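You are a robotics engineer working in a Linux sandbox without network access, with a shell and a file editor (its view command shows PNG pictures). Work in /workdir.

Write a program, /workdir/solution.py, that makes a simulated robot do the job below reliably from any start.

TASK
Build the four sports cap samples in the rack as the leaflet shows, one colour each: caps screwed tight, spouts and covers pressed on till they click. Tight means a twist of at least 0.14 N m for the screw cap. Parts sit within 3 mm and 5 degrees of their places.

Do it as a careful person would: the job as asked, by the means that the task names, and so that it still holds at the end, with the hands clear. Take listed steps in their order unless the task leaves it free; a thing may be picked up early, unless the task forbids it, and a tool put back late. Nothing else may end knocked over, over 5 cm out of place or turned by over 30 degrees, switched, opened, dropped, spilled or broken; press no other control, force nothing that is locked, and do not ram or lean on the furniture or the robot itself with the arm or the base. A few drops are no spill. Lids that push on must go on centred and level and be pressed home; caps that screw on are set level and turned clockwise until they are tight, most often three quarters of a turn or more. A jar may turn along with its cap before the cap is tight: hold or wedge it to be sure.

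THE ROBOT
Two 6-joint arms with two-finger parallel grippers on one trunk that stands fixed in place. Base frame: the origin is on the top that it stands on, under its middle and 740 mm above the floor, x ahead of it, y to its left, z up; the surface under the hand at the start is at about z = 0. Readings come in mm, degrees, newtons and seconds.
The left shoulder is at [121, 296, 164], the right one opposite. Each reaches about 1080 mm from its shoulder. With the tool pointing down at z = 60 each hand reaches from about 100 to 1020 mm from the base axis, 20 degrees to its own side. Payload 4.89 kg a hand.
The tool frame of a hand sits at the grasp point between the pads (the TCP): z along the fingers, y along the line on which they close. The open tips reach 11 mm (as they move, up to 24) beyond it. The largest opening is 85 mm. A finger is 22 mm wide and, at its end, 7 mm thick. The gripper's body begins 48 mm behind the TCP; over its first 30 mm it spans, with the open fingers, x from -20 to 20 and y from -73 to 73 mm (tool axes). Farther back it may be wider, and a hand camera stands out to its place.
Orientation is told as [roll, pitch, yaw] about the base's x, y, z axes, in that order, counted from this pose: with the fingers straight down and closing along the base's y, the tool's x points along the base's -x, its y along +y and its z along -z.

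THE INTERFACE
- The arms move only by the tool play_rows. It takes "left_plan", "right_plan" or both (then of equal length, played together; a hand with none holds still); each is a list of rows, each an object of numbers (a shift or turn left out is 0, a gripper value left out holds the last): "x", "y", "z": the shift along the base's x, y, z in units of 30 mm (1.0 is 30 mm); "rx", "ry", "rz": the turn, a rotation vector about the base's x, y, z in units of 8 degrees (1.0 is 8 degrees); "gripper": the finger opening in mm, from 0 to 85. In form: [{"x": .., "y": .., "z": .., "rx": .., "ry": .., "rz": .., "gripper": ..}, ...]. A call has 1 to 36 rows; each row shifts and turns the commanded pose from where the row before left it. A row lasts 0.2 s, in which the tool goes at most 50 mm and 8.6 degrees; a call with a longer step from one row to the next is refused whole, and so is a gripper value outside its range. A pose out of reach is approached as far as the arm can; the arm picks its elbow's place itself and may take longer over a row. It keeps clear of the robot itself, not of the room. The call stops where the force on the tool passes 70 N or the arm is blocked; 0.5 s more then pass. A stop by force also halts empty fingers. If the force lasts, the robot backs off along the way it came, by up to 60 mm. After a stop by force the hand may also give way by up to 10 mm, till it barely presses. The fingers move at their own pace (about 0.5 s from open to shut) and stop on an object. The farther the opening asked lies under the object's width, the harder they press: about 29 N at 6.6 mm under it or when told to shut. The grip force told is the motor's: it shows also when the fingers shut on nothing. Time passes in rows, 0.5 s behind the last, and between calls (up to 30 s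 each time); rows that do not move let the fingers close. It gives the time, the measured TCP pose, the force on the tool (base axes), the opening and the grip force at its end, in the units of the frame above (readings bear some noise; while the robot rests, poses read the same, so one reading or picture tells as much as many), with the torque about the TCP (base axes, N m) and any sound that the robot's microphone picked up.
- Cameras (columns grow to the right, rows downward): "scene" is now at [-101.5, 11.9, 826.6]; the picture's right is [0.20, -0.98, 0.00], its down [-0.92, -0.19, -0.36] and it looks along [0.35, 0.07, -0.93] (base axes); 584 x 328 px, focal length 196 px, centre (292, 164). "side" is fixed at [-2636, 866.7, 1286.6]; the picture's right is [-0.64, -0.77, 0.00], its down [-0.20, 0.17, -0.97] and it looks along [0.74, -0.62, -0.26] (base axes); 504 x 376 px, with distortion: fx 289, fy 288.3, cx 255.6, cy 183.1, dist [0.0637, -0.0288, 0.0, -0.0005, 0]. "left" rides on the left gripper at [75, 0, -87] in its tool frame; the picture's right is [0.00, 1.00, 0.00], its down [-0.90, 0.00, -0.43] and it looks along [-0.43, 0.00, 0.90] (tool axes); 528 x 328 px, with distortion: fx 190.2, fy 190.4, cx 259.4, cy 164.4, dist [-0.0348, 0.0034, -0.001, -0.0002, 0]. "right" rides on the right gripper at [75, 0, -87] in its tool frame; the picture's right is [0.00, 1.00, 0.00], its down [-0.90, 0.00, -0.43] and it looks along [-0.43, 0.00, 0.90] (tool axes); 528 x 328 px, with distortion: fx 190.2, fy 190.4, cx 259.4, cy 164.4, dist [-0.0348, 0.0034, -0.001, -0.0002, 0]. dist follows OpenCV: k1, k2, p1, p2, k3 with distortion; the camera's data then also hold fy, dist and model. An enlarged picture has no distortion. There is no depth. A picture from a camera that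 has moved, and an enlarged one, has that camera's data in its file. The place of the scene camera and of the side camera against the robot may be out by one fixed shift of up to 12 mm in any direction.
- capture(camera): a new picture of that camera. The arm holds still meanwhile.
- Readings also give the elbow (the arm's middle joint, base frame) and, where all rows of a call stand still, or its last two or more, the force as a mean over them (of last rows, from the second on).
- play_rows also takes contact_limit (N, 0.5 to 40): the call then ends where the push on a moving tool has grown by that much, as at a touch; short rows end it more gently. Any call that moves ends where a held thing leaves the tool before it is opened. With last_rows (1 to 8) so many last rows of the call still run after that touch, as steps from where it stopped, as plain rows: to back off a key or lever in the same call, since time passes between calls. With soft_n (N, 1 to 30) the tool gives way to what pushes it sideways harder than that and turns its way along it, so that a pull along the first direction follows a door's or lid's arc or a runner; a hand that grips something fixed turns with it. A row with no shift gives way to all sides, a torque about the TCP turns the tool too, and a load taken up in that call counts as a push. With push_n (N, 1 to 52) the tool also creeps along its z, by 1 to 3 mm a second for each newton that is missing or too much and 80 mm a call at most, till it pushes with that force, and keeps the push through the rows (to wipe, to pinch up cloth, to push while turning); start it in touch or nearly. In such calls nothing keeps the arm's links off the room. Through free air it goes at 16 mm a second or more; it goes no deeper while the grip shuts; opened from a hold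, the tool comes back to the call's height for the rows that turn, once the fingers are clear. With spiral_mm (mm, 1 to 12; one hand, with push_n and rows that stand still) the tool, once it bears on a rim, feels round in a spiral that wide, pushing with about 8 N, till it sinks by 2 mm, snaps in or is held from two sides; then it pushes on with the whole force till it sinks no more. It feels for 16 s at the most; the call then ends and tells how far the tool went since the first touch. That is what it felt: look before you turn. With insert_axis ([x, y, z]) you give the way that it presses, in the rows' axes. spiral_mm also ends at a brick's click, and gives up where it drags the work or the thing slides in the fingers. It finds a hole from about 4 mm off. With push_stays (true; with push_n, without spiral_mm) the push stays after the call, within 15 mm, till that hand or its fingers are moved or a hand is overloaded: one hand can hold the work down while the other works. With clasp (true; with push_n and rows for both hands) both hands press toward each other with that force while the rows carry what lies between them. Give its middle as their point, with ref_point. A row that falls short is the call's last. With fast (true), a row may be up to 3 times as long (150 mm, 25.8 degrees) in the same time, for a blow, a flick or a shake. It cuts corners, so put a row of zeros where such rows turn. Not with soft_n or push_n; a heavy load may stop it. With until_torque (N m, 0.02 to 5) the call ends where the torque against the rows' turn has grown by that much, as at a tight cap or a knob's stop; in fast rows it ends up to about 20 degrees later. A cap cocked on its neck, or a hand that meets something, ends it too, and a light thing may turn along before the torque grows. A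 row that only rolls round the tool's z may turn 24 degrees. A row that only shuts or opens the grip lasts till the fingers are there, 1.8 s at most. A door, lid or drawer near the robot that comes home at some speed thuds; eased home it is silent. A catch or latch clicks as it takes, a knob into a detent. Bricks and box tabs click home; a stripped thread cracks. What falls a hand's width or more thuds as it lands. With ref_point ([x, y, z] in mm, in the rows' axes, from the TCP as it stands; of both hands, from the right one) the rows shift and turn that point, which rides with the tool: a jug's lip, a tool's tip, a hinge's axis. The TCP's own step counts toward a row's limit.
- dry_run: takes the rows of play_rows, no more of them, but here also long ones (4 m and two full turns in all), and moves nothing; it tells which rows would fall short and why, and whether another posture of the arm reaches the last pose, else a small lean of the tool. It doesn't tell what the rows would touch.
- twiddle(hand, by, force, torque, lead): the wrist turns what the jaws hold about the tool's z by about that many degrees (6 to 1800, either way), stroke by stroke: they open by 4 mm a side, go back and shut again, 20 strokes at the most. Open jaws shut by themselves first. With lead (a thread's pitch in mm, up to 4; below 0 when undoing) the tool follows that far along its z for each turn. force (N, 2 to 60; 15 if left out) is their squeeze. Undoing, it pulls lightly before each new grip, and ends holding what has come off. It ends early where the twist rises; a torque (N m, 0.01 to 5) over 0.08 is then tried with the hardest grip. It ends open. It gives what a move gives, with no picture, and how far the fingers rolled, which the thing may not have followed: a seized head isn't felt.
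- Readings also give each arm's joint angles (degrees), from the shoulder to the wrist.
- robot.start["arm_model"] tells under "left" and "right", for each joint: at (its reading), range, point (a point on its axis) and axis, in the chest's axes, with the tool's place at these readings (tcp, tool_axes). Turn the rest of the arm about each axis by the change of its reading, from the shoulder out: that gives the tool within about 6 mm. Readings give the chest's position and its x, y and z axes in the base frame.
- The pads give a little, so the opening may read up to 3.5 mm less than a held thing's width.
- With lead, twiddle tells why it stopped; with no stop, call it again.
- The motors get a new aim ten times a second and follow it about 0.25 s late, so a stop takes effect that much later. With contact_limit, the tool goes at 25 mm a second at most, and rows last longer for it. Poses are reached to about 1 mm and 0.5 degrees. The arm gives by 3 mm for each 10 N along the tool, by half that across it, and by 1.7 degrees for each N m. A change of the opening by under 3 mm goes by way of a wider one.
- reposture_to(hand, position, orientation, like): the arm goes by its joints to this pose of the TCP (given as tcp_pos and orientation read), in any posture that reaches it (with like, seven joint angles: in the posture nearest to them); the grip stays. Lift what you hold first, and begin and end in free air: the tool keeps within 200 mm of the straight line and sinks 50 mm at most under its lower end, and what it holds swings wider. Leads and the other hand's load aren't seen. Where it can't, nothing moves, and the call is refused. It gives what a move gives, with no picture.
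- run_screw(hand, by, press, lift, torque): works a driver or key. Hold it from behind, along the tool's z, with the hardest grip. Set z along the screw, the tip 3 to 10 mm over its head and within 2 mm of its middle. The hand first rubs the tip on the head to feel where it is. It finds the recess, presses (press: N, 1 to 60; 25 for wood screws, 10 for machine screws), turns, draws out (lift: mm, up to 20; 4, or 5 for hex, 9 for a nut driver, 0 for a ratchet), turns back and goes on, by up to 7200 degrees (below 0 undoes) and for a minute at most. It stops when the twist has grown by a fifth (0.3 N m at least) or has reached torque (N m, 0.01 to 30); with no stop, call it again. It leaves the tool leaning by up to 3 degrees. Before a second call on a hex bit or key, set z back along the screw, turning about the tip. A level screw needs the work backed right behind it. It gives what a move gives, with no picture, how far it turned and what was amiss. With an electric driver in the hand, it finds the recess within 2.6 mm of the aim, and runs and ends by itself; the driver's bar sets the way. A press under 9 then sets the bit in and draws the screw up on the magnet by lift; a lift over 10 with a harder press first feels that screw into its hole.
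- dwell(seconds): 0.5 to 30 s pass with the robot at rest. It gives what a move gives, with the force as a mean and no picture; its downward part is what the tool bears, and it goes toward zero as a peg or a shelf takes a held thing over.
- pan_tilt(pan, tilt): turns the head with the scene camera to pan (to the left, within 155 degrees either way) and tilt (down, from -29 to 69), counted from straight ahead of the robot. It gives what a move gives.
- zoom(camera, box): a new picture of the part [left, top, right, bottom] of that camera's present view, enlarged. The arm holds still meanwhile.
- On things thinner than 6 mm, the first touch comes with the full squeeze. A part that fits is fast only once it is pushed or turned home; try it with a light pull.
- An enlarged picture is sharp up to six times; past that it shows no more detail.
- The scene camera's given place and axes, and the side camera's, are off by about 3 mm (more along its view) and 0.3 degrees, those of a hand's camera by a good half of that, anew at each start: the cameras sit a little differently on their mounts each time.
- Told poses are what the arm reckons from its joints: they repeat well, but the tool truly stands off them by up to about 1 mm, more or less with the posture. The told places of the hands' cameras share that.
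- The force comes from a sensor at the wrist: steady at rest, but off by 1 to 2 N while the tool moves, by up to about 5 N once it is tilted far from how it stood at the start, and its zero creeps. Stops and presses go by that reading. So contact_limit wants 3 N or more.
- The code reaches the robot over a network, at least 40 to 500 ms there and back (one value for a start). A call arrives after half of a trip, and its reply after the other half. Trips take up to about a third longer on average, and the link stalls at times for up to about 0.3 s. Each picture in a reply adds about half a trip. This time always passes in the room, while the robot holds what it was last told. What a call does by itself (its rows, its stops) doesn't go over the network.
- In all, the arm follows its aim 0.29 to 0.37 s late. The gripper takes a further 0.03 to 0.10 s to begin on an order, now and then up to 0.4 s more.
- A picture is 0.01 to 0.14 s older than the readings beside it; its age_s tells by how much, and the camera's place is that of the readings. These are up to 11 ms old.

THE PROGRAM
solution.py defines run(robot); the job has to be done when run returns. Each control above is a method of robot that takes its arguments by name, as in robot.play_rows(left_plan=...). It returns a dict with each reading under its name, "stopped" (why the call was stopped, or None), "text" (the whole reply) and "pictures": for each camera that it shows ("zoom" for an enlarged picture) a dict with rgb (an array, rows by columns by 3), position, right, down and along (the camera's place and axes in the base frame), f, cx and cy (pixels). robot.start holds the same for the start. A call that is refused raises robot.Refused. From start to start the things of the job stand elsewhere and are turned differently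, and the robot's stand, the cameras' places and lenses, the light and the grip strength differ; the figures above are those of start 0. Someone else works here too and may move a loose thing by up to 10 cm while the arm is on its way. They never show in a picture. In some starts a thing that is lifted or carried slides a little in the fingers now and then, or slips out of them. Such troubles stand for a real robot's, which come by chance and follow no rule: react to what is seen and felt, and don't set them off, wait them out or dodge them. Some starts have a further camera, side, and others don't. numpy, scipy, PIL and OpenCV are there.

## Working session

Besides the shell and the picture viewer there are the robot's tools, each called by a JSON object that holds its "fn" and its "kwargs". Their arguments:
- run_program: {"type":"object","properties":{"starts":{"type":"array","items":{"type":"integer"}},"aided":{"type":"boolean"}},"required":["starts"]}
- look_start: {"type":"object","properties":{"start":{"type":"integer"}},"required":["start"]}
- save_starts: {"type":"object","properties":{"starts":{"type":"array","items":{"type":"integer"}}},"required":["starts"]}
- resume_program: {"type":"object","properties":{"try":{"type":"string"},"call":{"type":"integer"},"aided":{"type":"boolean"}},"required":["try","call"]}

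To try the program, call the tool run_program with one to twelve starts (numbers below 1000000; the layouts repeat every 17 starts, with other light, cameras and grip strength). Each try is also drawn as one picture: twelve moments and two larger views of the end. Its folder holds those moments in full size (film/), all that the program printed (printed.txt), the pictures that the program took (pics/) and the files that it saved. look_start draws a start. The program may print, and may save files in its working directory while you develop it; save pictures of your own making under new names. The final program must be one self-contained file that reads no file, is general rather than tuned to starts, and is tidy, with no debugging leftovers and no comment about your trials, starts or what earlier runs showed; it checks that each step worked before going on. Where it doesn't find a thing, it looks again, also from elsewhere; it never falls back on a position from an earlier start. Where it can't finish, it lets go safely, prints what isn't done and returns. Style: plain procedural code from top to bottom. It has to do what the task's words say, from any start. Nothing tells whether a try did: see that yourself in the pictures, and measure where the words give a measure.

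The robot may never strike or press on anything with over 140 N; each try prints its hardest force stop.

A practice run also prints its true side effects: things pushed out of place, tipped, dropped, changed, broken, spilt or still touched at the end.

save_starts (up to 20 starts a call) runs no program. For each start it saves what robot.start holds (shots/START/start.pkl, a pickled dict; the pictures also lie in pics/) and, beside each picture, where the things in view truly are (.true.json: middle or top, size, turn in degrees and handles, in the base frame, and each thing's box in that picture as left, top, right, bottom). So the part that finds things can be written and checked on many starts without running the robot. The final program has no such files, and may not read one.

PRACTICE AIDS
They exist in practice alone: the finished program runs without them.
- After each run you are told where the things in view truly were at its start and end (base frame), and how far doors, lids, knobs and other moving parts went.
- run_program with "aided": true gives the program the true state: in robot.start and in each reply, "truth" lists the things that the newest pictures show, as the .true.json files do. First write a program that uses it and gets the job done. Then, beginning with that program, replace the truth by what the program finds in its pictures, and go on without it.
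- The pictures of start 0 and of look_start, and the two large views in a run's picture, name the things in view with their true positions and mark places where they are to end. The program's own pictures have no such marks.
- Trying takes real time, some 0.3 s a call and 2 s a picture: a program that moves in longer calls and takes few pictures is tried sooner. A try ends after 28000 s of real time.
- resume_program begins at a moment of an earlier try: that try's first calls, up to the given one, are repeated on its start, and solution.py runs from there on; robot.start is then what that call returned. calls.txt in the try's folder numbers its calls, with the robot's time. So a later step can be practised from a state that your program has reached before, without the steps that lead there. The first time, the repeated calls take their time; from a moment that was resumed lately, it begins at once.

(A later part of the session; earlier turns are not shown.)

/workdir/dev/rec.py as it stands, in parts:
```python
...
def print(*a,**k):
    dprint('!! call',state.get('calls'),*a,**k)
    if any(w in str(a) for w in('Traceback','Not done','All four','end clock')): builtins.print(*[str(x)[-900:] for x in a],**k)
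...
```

{"fn": "run_program", "kwargs": {"starts": [624,625,626,627,628,629,630,631,632,633,634,635]}}

```text
start 624: the program ran to its end; ended at 1100 s after 472 calls; force stops 0; side effects: none; picture: runs/047_start624/film.png
truly, at the start (base frame, mm): sample rack middle [140.0, 130.0, 21.0], turned 169.0 degrees; preform middle [260.0, 314.0, 24.0], turned -62.0 degrees; preform middle [283.0, 270.0, 24.0], turned -62.0 degrees; preform middle [236.0, 359.0, 24.0], turned -62.0 degrees; screw cap middle [311.0, -1.0, 17.0], turned 0.0 degrees; spout middle [331.0, -65.0, 9.0], turned 13.0 degrees; dust cover middle [470.0, 32.0, 12.0], turned -163.0 degrees; screw cap middle [394.0, -100.0, 17.0], turned -48.0 degrees; dust cover middle [381.0, -333.0, 12.0], turned -39.0 degrees; screw cap middle [74.0, -160.0, 17.0], turned 67.0 degrees; dust cover middle [395.0, 10.0, 12.0], turned 7.0 degrees; screw cap middle [87.0, -69.0, 17.0], turned 66.0 degrees; leaflet middle [634.0, 49.0, 133.0], turned -89.0 degrees
truly, at the end (base frame, mm): sample rack middle [138.0, 131.0, 21.0], turned 169.0 degrees; preform middle [170.0, 124.0, 55.0], turned 94.0 degrees; preform middle [106.0, 136.0, 55.0], turned -119.0 degrees; preform middle [41.0, 149.0, 55.0], turned -82.0 degrees; screw cap middle [235.0, 113.0, 102.0], turned -49.0 degrees; dust cover middle [235.0, 113.0, 116.0], turned -123.0 degrees; screw cap middle [170.0, 124.0, 102.0], turned 49.0 degrees; dust cover middle [170.0, 124.0, 116.0], turned -179.0 degrees; screw cap middle [106.0, 136.0, 102.0], turned 141.0 degrees; dust cover middle [106.0, 136.0, 116.0], turned 95.0 degrees; screw cap middle [41.0, 149.0, 102.0], turned 23.0 degrees; dust cover middle [41.0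, 149.0, 116.0], turned 135.0 degrees
red cap: the fingers did not get it
red cap: things are not where they were
All four samples are built.

start 625: the program ran to its end; ended at 1116 s after 472 calls; force stops 0; side effects: none; picture: runs/047_start625/film.png
truly, at the start (base frame, mm): sample rack middle [238.0, 121.0, 21.0], turned -180.0 degrees; preform middle [258.0, 381.0, 24.0], turned -74.0 degrees; preform middle [231.0, 478.0, 24.0], turned -74.0 degrees; preform middle [271.0, 333.0, 24.0], turned -74.0 degrees; preform middle [244.0, 430.0, 24.0], turned -74.0 degrees; screw cap middle [324.0, -271.0, 17.0], turned -124.0 degrees; spout middle [575.0, -130.0, 9.0], turned -56.0 degrees; dust cover middle [375.0, -172.0, 12.0], turned 43.0 degrees; screw cap middle [430.0, 83.0, 17.0], turned 28.0 degrees; dust cover middle [250.0, -161.0, 12.0], turned 77.0 degrees; screw cap middle [177.0, 222.0, 17.0], turned 0.0 degrees; dust cover middle [480.0, -144.0, 12.0], turned 23.0 degrees; screw cap middle [284.0, -54.0, 17.0], turned -42.0 degrees; dust cover middle [301.0, -120.0, 12.0], turned 70.0 degrees; leaflet middle [617.0, 186.0, 133.0], turned -92.0 degrees
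truly, at the end (base frame, mm): sample rack middle [239.0, 121.0, 21.0], turned -180.0 degrees; preform middle [338.0, 122.0, 55.0], turned 168.0 degrees; preform middle [273.0, 122.0, 55.0], turned 109.0 degrees; preform middle [206.0, 121.0, 55.0], turned -18.0 degrees; preform middle [140.0, 120.0, 55.0], turned -103.0 degrees; dust cover middle [338.0, 122.0, 116.0], turned 82.0 degrees; screw cap middle [273.0, 122.0, 102.0], turned 104.0 degrees; dust cover middle [273.0, 122.0, 116.0], turned 67.0 degrees; screw cap middle [206.0, 121.0, 102.0], turned -92.0 degrees; dust cover middle [206.0, 121.0, 116.0], turned 81.0 degrees; screw cap middle [140.0, 120.0, 102.0], turned -135.0 degrees; dust cover middle [140.0, 120.0, 116.0], turned 128.0 degrees
yellow cover: the fingers did not get it
yellow cover: things are not where they were
All four samples are built.

start 626: the program ran to its end; ended at 1121 s after 503 calls; force stops 0; side effects: none; picture: runs/047_start626/film.png
truly, at the start (base frame, mm): sample rack middle [227.0, 64.0, 21.0], turned -91.0 degrees; preform middle [379.0, 388.0, 24.0], turned -63.0 degrees; preform middle [402.0, 343.0, 24.0], turned -63.0 degrees; preform middle [356.0, 433.0, 24.0], turned -63.0 degrees; dust cover middle [397.0, 2.0, 12.0], turned -37.0 degrees; leaflet middle [551.0, 3.0, 133.0], turned -89.0 degrees; preform cradle middle [369.0, 411.0, 12.0], turned -63.0 degrees
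truly, at the end (base frame, mm): sample rack middle [226.0, 64.0, 21.0], turned -91.0 degrees; preform middle [228.0, 164.0, 55.0], turned 137.0 degrees; preform middle [225.0, 31.0, 55.0], turned 33.0 degrees; preform middle [223.0, -35.0, 55.0], turned -23.0 degrees; dust cover middle [226.0, 97.0, 116.0], turned -79.0 degrees; screw cap middle [225.0, 31.0, 102.0], turned -117.0 degrees; dust cover middle [225.0, 31.0, 116.0], turned 57.0 degrees; screw cap middle [223.0, -35.0, 102.0], turned -99.0 degrees; dust cover middle [223.0, -35.0, 116.0], turned 58.0 degrees
red cap: the fingers did not get it
red cap: things are not where they were
All four samples are built.

start 627: the program ran to its end; ended at 974 s after 436 calls; force stops 0; side effects: none; picture: runs/047_start627/film.png
truly, at the start (base frame, mm): sample rack middle [352.0, 39.0, 21.0], turned -83.0 degrees; preform middle [416.0, 327.0, 24.0], turned -74.0 degrees; preform middle [389.0, 424.0, 24.0], turned -74.0 degrees; preform middle [430.0, 279.0, 24.0], turned -74.0 degrees; preform middle [402.0, 376.0, 24.0], turned -74.0 degrees; screw cap middle [463.0, -200.0, 17.0], turned 124.0 degrees; screw cap middle [478.0, 3.0, 17.0], turned -89.0 degrees; spout middle [477.0, -54.0, 9.0], turned 83.0 degrees; screw cap middle [341.0, -201.0, 17.0], turned -25.0 degrees; spout middle [575.0, -247.0, 9.0], turned -12.0 degrees; leaflet middle [633.0, 130.0, 133.0], turned -83.0 degrees; preform cradle middle [411.0, 352.0, 12.0], turned -74.0 degrees
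truly, at the end (base frame, mm): sample rack middle [352.0, 39.0, 21.0], turned -83.0 degrees; preform middle [341.0, 137.0, 55.0], turned 140.0 degrees; preform middle [347.0, 72.0, 55.0], turned 145.0 degrees; preform middle [356.0, 7.0, 55.0], turned 23.0 degrees; preform middle [364.0, -60.0, 55.0], turned 82.0 degrees; screw cap middle [341.0, 137.0, 102.0], turned -97.0 degrees; dust cover middle [341.0, 137.0, 116.0], turned -134.0 degrees; screw cap middle [347.0, 72.0, 102.0], turned 142.0 degrees; dust cover middle [348.0, 72.0, 116.0], turned 123.0 degrees; screw cap middle [356.0, 7.0, 102.0], turned 29.0 degrees; spout middle [356.0, 7.0, 113.0], turned 69.0 degrees; spout middle [364.0, -60.0, 113.0], turned 135.0 degrees
All four samples are built.

start 628: the program ran to its end; ended at 1021 s after 454 calls; force stops 0; side effects: none; picture: runs/047_start628/film.png
truly, at the start (base frame, mm): sample rack middle [352.0, 42.0, 21.0], turned -180.0 degrees; preform middle [310.0, 316.0, 24.0], turned -104.0 degrees; preform middle [334.0, 415.0, 24.0], turned -104.0 degrees; preform middle [298.0, 268.0, 24.0], turned -104.0 degrees; preform middle [322.0, 366.0, 24.0], turned -104.0 degrees; screw cap middle [338.0, -301.0, 17.0], turned -66.0 degrees; spout middle [344.0, -196.0, 9.0], turned -24.0 degrees; dust cover middle [489.0, -129.0, 12.0], turned 148.0 degrees; screw cap middle [277.0, -258.0, 17.0], turned 1.0 degrees; dust cover middle [88.0, -86.0, 12.0], turned 174.0 degrees; screw cap middle [483.0, -328.0, 17.0], turned 131.0 degrees; spout middle [333.0, -115.0, 9.0], turned 6.0 degrees; dust cover middle [179.0, -19.0, 12.0], turned -120.0 degrees; screw cap middle [204.0, -241.0, 17.0], turned -85.0 degrees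; spout middle [347.0, -369.0, 9.0], turned 34.0 degrees; dust cover middle [333.0, -57.0, 12.0], turned 162.0 degrees
truly, at the end (base frame, mm): sample rack middle [347.0, 42.0, 21.0], turned -180.0 degrees; preform middle [445.0, 43.0, 55.0], turned -64.0 degrees; preform middle [380.0, 42.0, 55.0], turned 108.0 degrees; preform middle [314.0, 42.0, 55.0], turned -49.0 degrees; preform middle [248.0, 42.0, 55.0], turned 140.0 degrees; screw cap middle [446.0, 42.0, 102.0], turned 41.0 degrees; spout middle [446.0, 42.0, 113.0], turned -84.0 degrees; dust cover middle [446.0, 42.0, 116.0], turned -152.0 degrees; screw cap middle [380.0, 42.0, 102.0], turned -69.0 degrees; dust cover middle [380.0, 42.0, 116.0], turned -115.0 degrees; screw cap middle [314.0, 42.0, 102.0], turned -119.0 degrees; dust cover middle [314.0, 42.0, 116.0], turned -151.0 degrees; screw cap middle [248.0, 42.0, 102.0], turned -154.0 degrees; dust cover middle [248.0, 42.0, 116.0], turned -148.0 degrees
All four samples are built.

start 629: the program ran to its end; ended at 1096 s after 508 calls; force stops 0; side effects: none; picture: runs/047_start629/film.png
truly, at the start (base frame, mm): sample rack middle [118.0, 186.0, 21.0], turned -13.0 degrees; preform middle [270.0, 347.0, 24.0], turned -105.0 degrees; preform middle [296.0, 444.0, 24.0], turned -105.0 degrees; preform middle [257.0, 298.0, 24.0], turned -105.0 degrees; preform middle [283.0, 396.0, 24.0], turned -105.0 degrees; screw cap middle [386.0, -98.0, 17.0], turned 77.0 degrees; dust cover middle [272.0, 45.0, 12.0], turned -68.0 degrees; spout middle [385.0, 57.0, 9.0], turned -61.0 degrees; screw cap middle [257.0, -34.0, 17.0], turned 123.0 degrees; spout middle [343.0, 66.0, 9.0], turned 102.0 degrees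; screw cap middle [386.0, -232.0, 17.0], turned 17.0 degrees; leaflet middle [596.0, 73.0, 133.0], turned -94.0 degrees; preform cradle middle [278.0, 371.0, 12.0], turned -105.0 degrees
truly, at the end (base frame, mm): sample rack middle [112.0, 189.0, 21.0], turned -13.0 degrees; preform middle [16.0, 211.0, 55.0], turned -105.0 degrees; preform middle [81.0, 196.0, 55.0], turned -81.0 degrees; preform middle [145.0, 182.0, 55.0], turned 85.0 degrees; preform middle [209.0, 167.0, 55.0], turned 118.0 degrees; screw cap middle [16.0, 211.0, 102.0], turned 160.0 degrees; dust cover middle [16.0, 211.0, 116.0], turned 7.0 degrees; screw cap middle [81.0, 196.0, 102.0], turned -39.0 degrees; spout middle [81.0, 196.0, 113.0], turned 57.0 degrees; dust cover middle [81.0, 196.0, 116.0], turned 11.0 degrees; screw cap middle [145.0, 182.0, 102.0], turned -126.0 degrees; spout middle [145.0, 182.0, 113.0], turned 21.0 degrees; dust cover middle [145.0, 182.0, 116.0], turned 180.0 degrees; screw cap middle [209.0, 167.0, 102.0], turned 146.0 degrees
All four samples are built.

start 630: the program ran to its end; ended at 1029 s after 497 calls; force stops 0; side effects: none; picture: runs/047_start630/film.png
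truly, at the start (base frame, mm): sample rack middle [195.0, 134.0, 21.0], turned -17.0 degrees; preform middle [260.0, 346.0, 24.0], turned -105.0 degrees; preform middle [287.0, 443.0, 24.0], turned -105.0 degrees; preform middle [247.0, 297.0, 24.0], turned -105.0 degrees; preform middle [274.0, 395.0, 24.0], turned -105.0 degrees; screw cap middle [315.0, -114.0, 17.0], turned 39.0 degrees; dust cover middle [383.0, -366.0, 12.0], turned 70.0 degrees; screw cap middle [245.0, -120.0, 17.0], turned -65.0 degrees; dust cover middle [494.0, -227.0, 12.0], turned 121.0 degrees; screw cap middle [415.0, 108.0, 17.0], turned -101.0 degrees; dust cover middle [354.0, -182.0, 12.0], turned 133.0 degrees; screw cap middle [292.0, -251.0, 17.0], turned 140.0 degrees; dust cover middle [138.0, -309.0, 12.0], turned 143.0 degrees; leaflet middle [627.0, 67.0, 133.0], turned -92.0 degrees; preform cradle middle [268.0, 370.0, 12.0], turned -105.0 degrees
truly, at the end (base frame, mm): sample rack middle [194.0, 134.0, 21.0], turned -17.0 degrees; preform middle [162.0, 144.0, 55.0], turned -37.0 degrees; preform middle [225.0, 124.0, 55.0], turned 146.0 degrees; preform middle [288.0, 105.0, 55.0], turned 145.0 degrees; dust cover middle [100.0, 164.0, 116.0], turned -78.0 degrees; screw cap middle [162.0, 144.0, 102.0], turned 94.0 degrees; dust cover middle [162.0, 144.0, 116.0], turned -37.0 degrees; screw cap middle [225.0, 124.0, 102.0], turned 18.0 degrees; dust cover middle [225.0, 124.0, 116.0], turned 174.0 degrees; screw cap middle [288.0, 105.0, 102.0], turned -72.0 degrees; dust cover middle [288.0, 105.0, 116.0], turned 145.0 degrees
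blue preform: it is not in its slot
blue preform: things are not where they were
All four samples are built.

start 631: the program ran to its end; ended at 1027 s after 473 calls; force stops 0; side effects: none; picture: runs/047_start631/film.png
truly, at the start (base frame, mm): sample rack middle [255.0, 128.0, 21.0], turned 100.0 degrees; preform middle [260.0, 403.0, 24.0], turned -101.0 degrees; preform middle [278.0, 502.0, 24.0], turned -101.0 degrees; preform middle [251.0, 354.0, 24.0], turned -101.0 degrees; preform middle [269.0, 453.0, 24.0], turned -101.0 degrees; screw cap middle [176.0, -64.0, 17.0], turned -126.0 degrees; spout middle [384.0, -39.0, 9.0], turned -28.0 degrees; dust cover middle [168.0, 130.0, 12.0], turned 54.0 degrees; screw cap middle [342.0, -145.0, 17.0], turned -17.0 degrees; spout middle [80.0, 138.0, 9.0], turned -82.0 degrees; dust cover middle [336.0, 155.0, 12.0], turned 175.0 degrees; screw cap middle [367.0, 94.0, 17.0], turned -154.0 degrees; spout middle [81.0, -41.0, 9.0], turned 44.0 degrees; dust cover middle [193.0, -133.0, 12.0], turned 153.0 degrees; screw cap middle [329.0, -69.0, 17.0], turned -32.0 degrees; spout middle [340.0, 7.0, 9.0], turned 103.0 degrees
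truly, at the end (base frame, mm): sample rack middle [255.0, 130.0, 21.0], turned 100.0 degrees; preform middle [271.0, 33.0, 55.0], turned 6.0 degrees; preform middle [260.0, 98.0, 55.0], turned 111.0 degrees; preform middle [249.0, 163.0, 55.0], turned 113.0 degrees; preform middle [238.0, 228.0, 55.0], turned 107.0 degrees; screw cap middle [271.0, 33.0, 102.0], turned -65.0 degrees; spout middle [271.0, 33.0, 113.0], turned 21.0 degrees; dust cover middle [271.0, 33.0, 116.0], turned 123.0 degrees; screw cap middle [260.0, 98.0, 102.0], turned -40.0 degrees; dust cover middle [260.0, 98.0, 116.0], turned 115.0 degrees; screw cap middle [249.0, 163.0, 102.0], turned -69.0 degrees; dust cover middle [249.0, 163.0, 116.0], turned 74.0 degrees; screw cap middle [238.0, 228.0, 102.0], turned 99.0 degrees; spout middle [238.0, 228.0, 113.0], turned 32.0 degrees; dust cover middle [238.0, 228.0, 116.0], turned 172.0 degrees
red cap: it did not go over the neck
All four samples are built.

start 632: the program ran to its end; ended at 1090 s after 477 calls; force stops 0; side effects: none; picture: runs/047_start632/film.png
truly, at the start (base frame, mm): sample rack middle [359.0, 180.0, 21.0], turned -111.0 degrees; preform middle [273.0, 415.0, 24.0], turned -69.0 degrees; screw cap middle [119.0, -142.0, 17.0], turned 48.0 degrees; spout middle [63.0, -217.0, 9.0], turned 103.0 degrees; dust cover middle [136.0, 184.0, 12.0], turned -151.0 degrees; screw cap middle [40.0, 85.0, 17.0], turned 4.0 degrees; spout middle [126.0, -62.0, 9.0], turned -25.0 degrees; dust cover middle [353.0, -120.0, 12.0], turned -49.0 degrees; screw cap middle [186.0, -305.0, 17.0], turned -29.0 degrees; spout middle [478.0, -148.0, 9.0], turned 9.0 degrees; dust cover middle [303.0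, -1.0, 12.0], turned -134.0 degrees; screw cap middle [342.0, -64.0, 17.0], turned -7.0 degrees; spout middle [220.0, 30.0, 9.0], turned -60.0 degrees; dust cover middle [426.0, -92.0, 12.0], turned -68.0 degrees; leaflet middle [613.0, 134.0, 133.0], turned -90.0 degrees
truly, at the end (base frame, mm): sample rack middle [359.0, 181.0, 21.0], turned -111.0 degrees; preform middle [394.0, 273.0, 55.0], turned 172.0 degrees; preform middle [370.0, 212.0, 55.0], turned 142.0 degrees; preform middle [347.0, 150.0, 55.0], turned 21.0 degrees; preform middle [323.0, 89.0, 55.0], turned 11.0 degrees; screw cap middle [394.0, 273.0, 102.0], turned 144.0 degrees; dust cover middle [394.0, 273.0, 116.0], turned 97.0 degrees; screw cap middle [370.0, 212.0, 102.0], turned -19.0 degrees; dust cover middle [370.0, 212.0, 116.0], turned -12.0 degrees; screw cap middle [347.0, 150.0, 102.0], turned -59.0 degrees; spout middle [347.0, 150.0, 113.0], turned 170.0 degrees; dust cover middle [347.0, 150.0, 116.0], turned -175.0 degrees; screw cap middle [324.0, 89.0, 102.0], turned 116.0 degrees; dust cover middle [324.0, 89.0, 116.0], turned -18.0 degrees
grey cap: the fingers did not get it
grey cap: things are not where they were
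All four samples are built.

start 633: the program ran to its end; ended at 982 s after 460 calls; force stops 0; side effects: none; picture: runs/047_start633/film.png
truly, at the start (base frame, mm): sample rack middle [300.0, 0.0, 21.0], turned -90.0 degrees; preform middle [334.0, 301.0, 24.0], turned -86.0 degrees; preform middle [326.0, 402.0, 24.0], turned -86.0 degrees; preform middle [338.0, 251.0, 24.0], turned -86.0 degrees; preform middle [330.0, 352.0, 24.0], turned -86.0 degrees; screw cap middle [273.0, -390.0, 17.0], turned 83.0 degrees; spout middle [287.0, -441.0, 9.0], turned 75.0 degrees; dust cover middle [392.0, -36.0, 12.0], turned 179.0 degrees; screw cap middle [162.0, -112.0, 17.0], turned 166.0 degrees; screw cap middle [295.0, -269.0, 17.0], turned -122.0 degrees; dust cover middle [220.0, 59.0, 12.0], turned 144.0 degrees; screw cap middle [217.0, -201.0, 17.0], turned 47.0 degrees; spout middle [288.0, -202.0, 9.0], turned 6.0 degrees; dust cover middle [350.0, -326.0, 12.0], turned 66.0 degrees; leaflet middle [580.0, 8.0, 133.0], turned -80.0 degrees; preform cradle middle [333.0, 326.0, 12.0], turned -86.0 degrees
truly, at the end (base frame, mm): sample rack middle [303.0, 2.0, 21.0], turned -90.0 degrees; preform middle [302.0, 101.0, 55.0], turned 43.0 degrees; preform middle [302.0, 35.0, 55.0], turned 132.0 degrees; preform middle [302.0, -31.0, 55.0], turned -120.0 degrees; preform middle [303.0, -96.0, 55.0], turned 4.0 degrees; dust cover middle [302.0, 101.0, 116.0], turned 109.0 degrees; dust cover middle [302.0, 35.0, 116.0], turned 6.0 degrees; screw cap middle [302.0, -31.0, 102.0], turned -123.0 degrees; dust cover middle [302.0, -31.0, 116.0], turned -167.0 degrees; screw cap middle [303.0, -96.0, 102.0], turned -54.0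 degrees; dust cover middle [303.0, -96.0, 116.0], turned -73.0 degrees
All four samples are built.

start 634: the program ran to its end; ended at 1112 s after 454 calls; force stops 0; side effects: none; picture: runs/047_start634/film.png
truly, at the start (base frame, mm): sample rack middle [287.0, 176.0, 21.0], turned 84.0 degrees; preform middle [278.0, 430.0, 24.0], turned -79.0 degrees; preform middle [288.0, 381.0, 24.0], turned -79.0 degrees; preform middle [269.0, 480.0, 24.0], turned -79.0 degrees; screw cap middle [370.0, 14.0, 17.0], turned 22.0 degrees; spout middle [405.0, -107.0, 9.0], turned 13.0 degrees; dust cover middle [196.0, 68.0, 12.0], turned 23.0 degrees; screw cap middle [311.0, -171.0, 17.0], turned 163.0 degrees; spout middle [245.0, -138.0, 9.0], turned 7.0 degrees; dust cover middle [345.0, -75.0, 12.0], turned -155.0 degrees; screw cap middle [292.0, -288.0, 17.0], turned 145.0 degrees; spout middle [305.0, -121.0, 9.0], turned -79.0 degrees; dust cover middle [382.0, 176.0, 12.0], turned -49.0 degrees; screw cap middle [88.0, -214.0, 17.0], turned -43.0 degrees; spout middle [163.0, -156.0, 9.0], turned 156.0 degrees; dust cover middle [450.0, 147.0, 12.0], turned -59.0 degrees
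truly, at the end (base frame, mm): sample rack middle [287.0, 178.0, 21.0], turned 83.0 degrees; preform middle [275.0, 79.0, 55.0], turned 70.0 degrees; preform middle [282.0, 145.0, 55.0], turned 151.0 degrees; preform middle [290.0, 211.0, 55.0], turned 159.0 degrees; preform middle [298.0, 276.0, 55.0], turned 160.0 degrees; screw cap middle [275.0, 79.0, 102.0], turned 143.0 degrees; spout middle [275.0, 79.0, 113.0], turned -83.0 degrees; dust cover middle [275.0, 79.0, 116.0], turned 9.0 degrees; screw cap middle [282.0, 145.0, 102.0], turned -48.0 degrees; dust cover middle [282.0, 145.0, 116.0], turned -112.0 degrees; screw cap middle [290.0, 211.0, 102.0], turned -100.0 degrees; dust cover middle [290.0, 211.0, 116.0], turned -35.0 degrees; screw cap middle [298.0, 276.0, 102.0], turned 115.0 degrees; dust cover middle [298.0, 276.0, 116.0], turned -63.0 degrees
yellow cover: the fingers did not get it
yellow cover: things are not where they were
All four samples are built.

start 635: the program ran to its end; ended at 1191 s after 525 calls; force stops 0; side effects: none; picture: runs/047_start635/film.png
truly, at the start (base frame, mm): sample rack middle [413.0, 169.0, 21.0], turned 88.0 degrees; preform middle [204.0, 159.0, 24.0], turned -59.0 degrees; preform middle [151.0, 245.0, 24.0], turned -59.0 degrees; preform middle [230.0, 116.0, 24.0], turned -59.0 degrees; preform middle [177.0, 203.0, 24.0], turned -59.0 degrees; screw cap middle [309.0, -334.0, 17.0], turned -68.0 degrees; dust cover middle [339.0, -250.0, 12.0], turned -17.0 degrees; screw cap middle [303.0, -160.0, 17.0], turned 132.0 degrees; dust cover middle [361.0, -83.0, 12.0], turned -167.0 degrees; screw cap middle [330.0, 173.0, 17.0], turned -42.0 degrees; dust cover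 middle [410.0, -468.0, 12.0], turned 54.0 degrees; dust cover middle [383.0, -183.0, 12.0], turned 171.0 degrees; leaflet middle [579.0, -105.0, 133.0], turned -84.0 degrees; preform cradle middle [192.0, 182.0, 12.0], turned -59.0 degrees
truly, at the end (base frame, mm): sample rack middle [413.0, 170.0, 21.0], turned 88.0 degrees; preform middle [408.0, 71.0, 55.0], turned -19.0 degrees; preform middle [412.0, 137.0, 55.0], turned -170.0 degrees; preform middle [414.0, 203.0, 55.0], turned -55.0 degrees; preform middle [417.0, 268.0, 55.0], turned -128.0 degrees; screw cap middle [408.0, 71.0, 102.0], turned 130.0 degrees; dust cover middle [408.0, 71.0, 116.0], turned 39.0 degrees; screw cap middle [412.0, 137.0, 102.0], turned -59.0 degrees; dust cover middle [412.0, 137.0, 116.0], turned 179.0 degrees; screw cap middle [414.0, 203.0, 102.0], turned 166.0 degrees; dust cover middle [414.0, 203.0, 116.0], turned -58.0 degrees; screw cap middle [417.0, 268.0, 102.0], turned -4.0 degrees; dust cover middle [417.0, 268.0, 116.0], turned 68.0 degrees
blue preform: stopped in row 7 (right hand): the held thing left the tool; the commanded pose is now the measured one
red cap: it had slid in the fingers
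All four samples are built.
```

```bash
cd /workdir && cat > dev/t_end.py <<'P'
import sys,glob,cv2,json,numpy as np
ims=[]
for d in sorted(glob.glob('/workdir/runs/%s_*'%sys.argv[1])):
    z=cv2.resize(cv2.imread(sorted(glob.glob(d+'/pics/*_zoom.png'))[-1]),(264,164),interpolation=cv2.INTER_AREA)
    s=cv2.imread(sorted(glob.glob(d+'/film/*.png'))[-1]); k=s.shape[1]/584
    b=s.astype(int); m=((b[...,2]>1.9*b[...,1])&(b[...,2]>1.9*b[...,0])&(b[...,2]>70)).astype(np.uint8); m[:,:int(150*k)]=0; m[:,int(430*k):]=0
    n,lab,st,ce=cv2.connectedComponentsWithStats(m); x,y=ce[1+st[1:,4].argmax()].astype(int); r=int(52*k)
    c=cv2.resize(cv2.copyMakeBorder(s,r,r,r,r,0)[y:y+2*r,x:x+2*r],(264,264),interpolation=cv2.INTER_CUBIC)
    im=np.vstack([c,z]); cv2.putText(im,d.split('start')[1],(4,18),0,.6,(255,0,255),2); ims.append(im)
while len(ims)%6: ims.append(ims[0]*0)
cv2.imwrite('/tmp/end.png',np.vstack([np.hstack(ims[i:i+6]) for i in range(0,len(ims),6)]))
P
python3 dev/t_end.py 047
```

```text
(no output)
```

View /tmp/end.png

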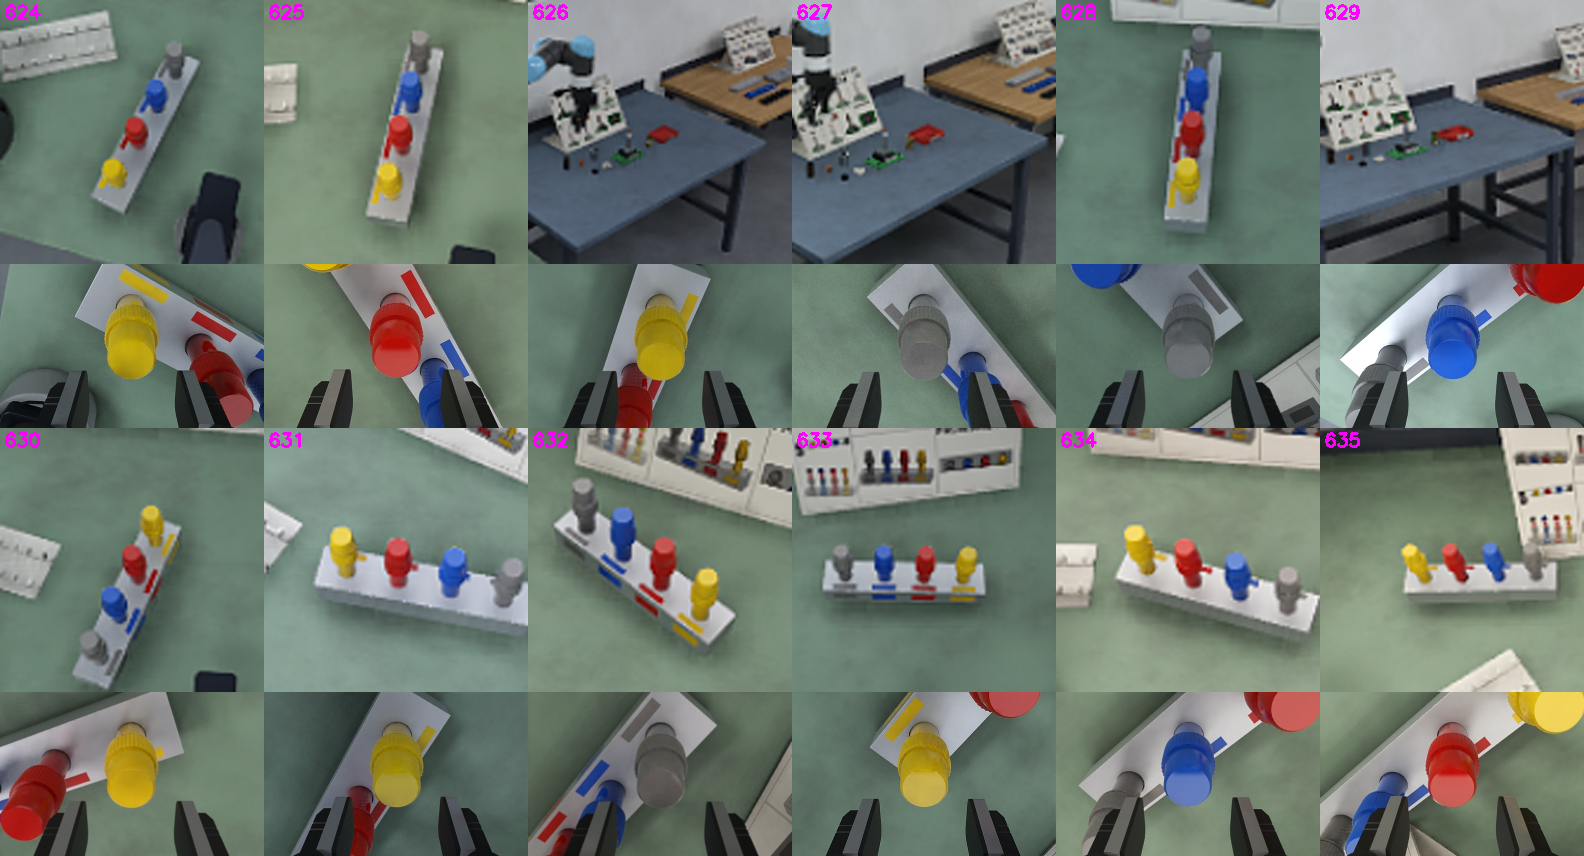

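```bash
cd /workdir && cat > dev/t_end2.py <<'P'
import sys,glob,cv2,json,numpy as np
rows=[]
for d in sys.argv[1:]:
    F=sorted(glob.glob('/workdir/runs/%s/pics/*_zoom.png'%d))[-12:][2::3]
    ims=[cv2.resize(cv2.imread(f),(330,205),interpolation=cv2.INTER_AREA) for f in F]
    ims.append(cv2.resize(cv2.imread('/workdir/runs/%s/film.png'%d)[600:1000,:640],(330,205),interpolation=cv2.INTER_AREA))
    im=np.hstack(ims); cv2.putText(im,d,(4,18),0,.6,(255,0,255),2); rows.append(im)
cv2.imwrite('/tmp/end2.png',np.vstack(rows))
P
python3 dev/t_end2.py 047_start626 047_start627 047_start629; cat runs/047_start631/printed.txt | tail -3
```

```text
red cap: it did not go over the neck
All four samples are built.
```

View /tmp/end2.png

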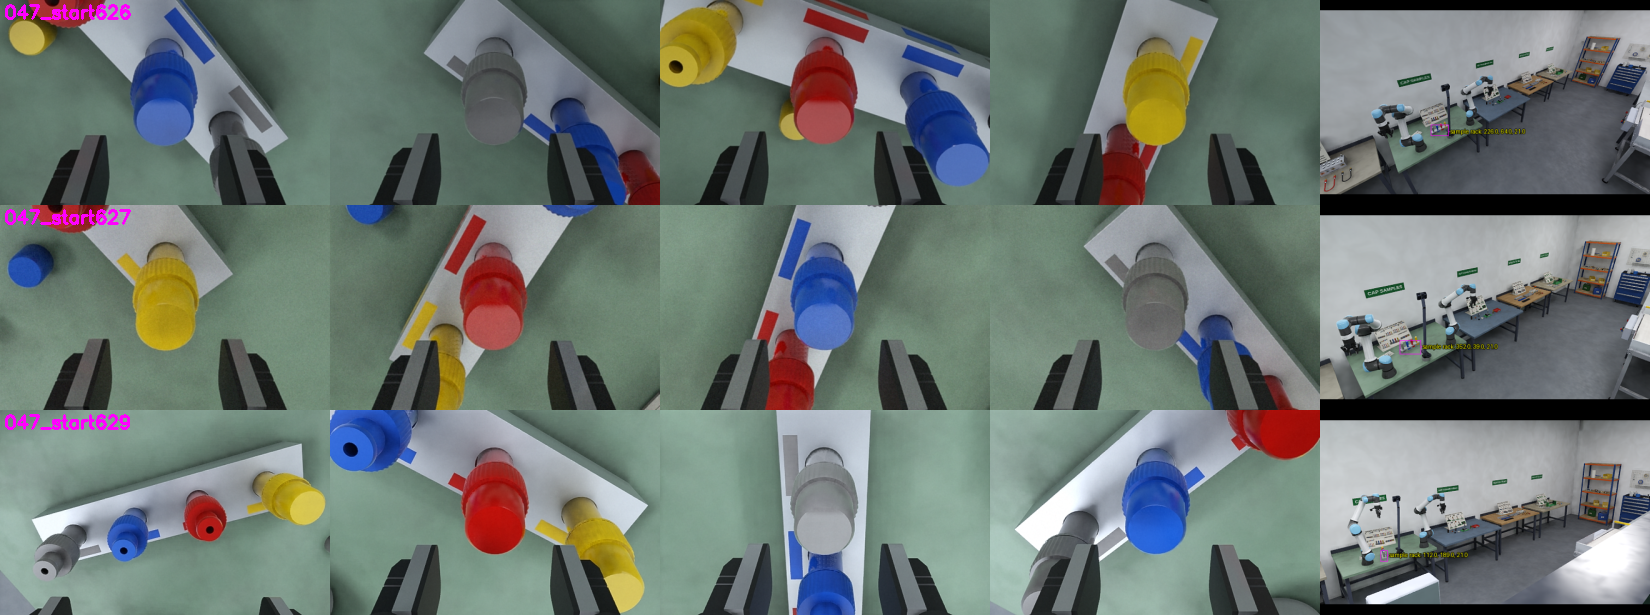

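```bash
cd /workdir; python3 -c "
import random; random.seed(5)
print([random.randrange(60,58000)*17+k for k in (7,8,9,10,11,0,3,4,6,12,14,16)])"; cmp solution.py dev/final_047.py && echo same
```

```text
[695001, 285608, 827450, 400462, 886952, 770253, 938556, 825337, 727453, 591544, 33334, 937277]
same
```

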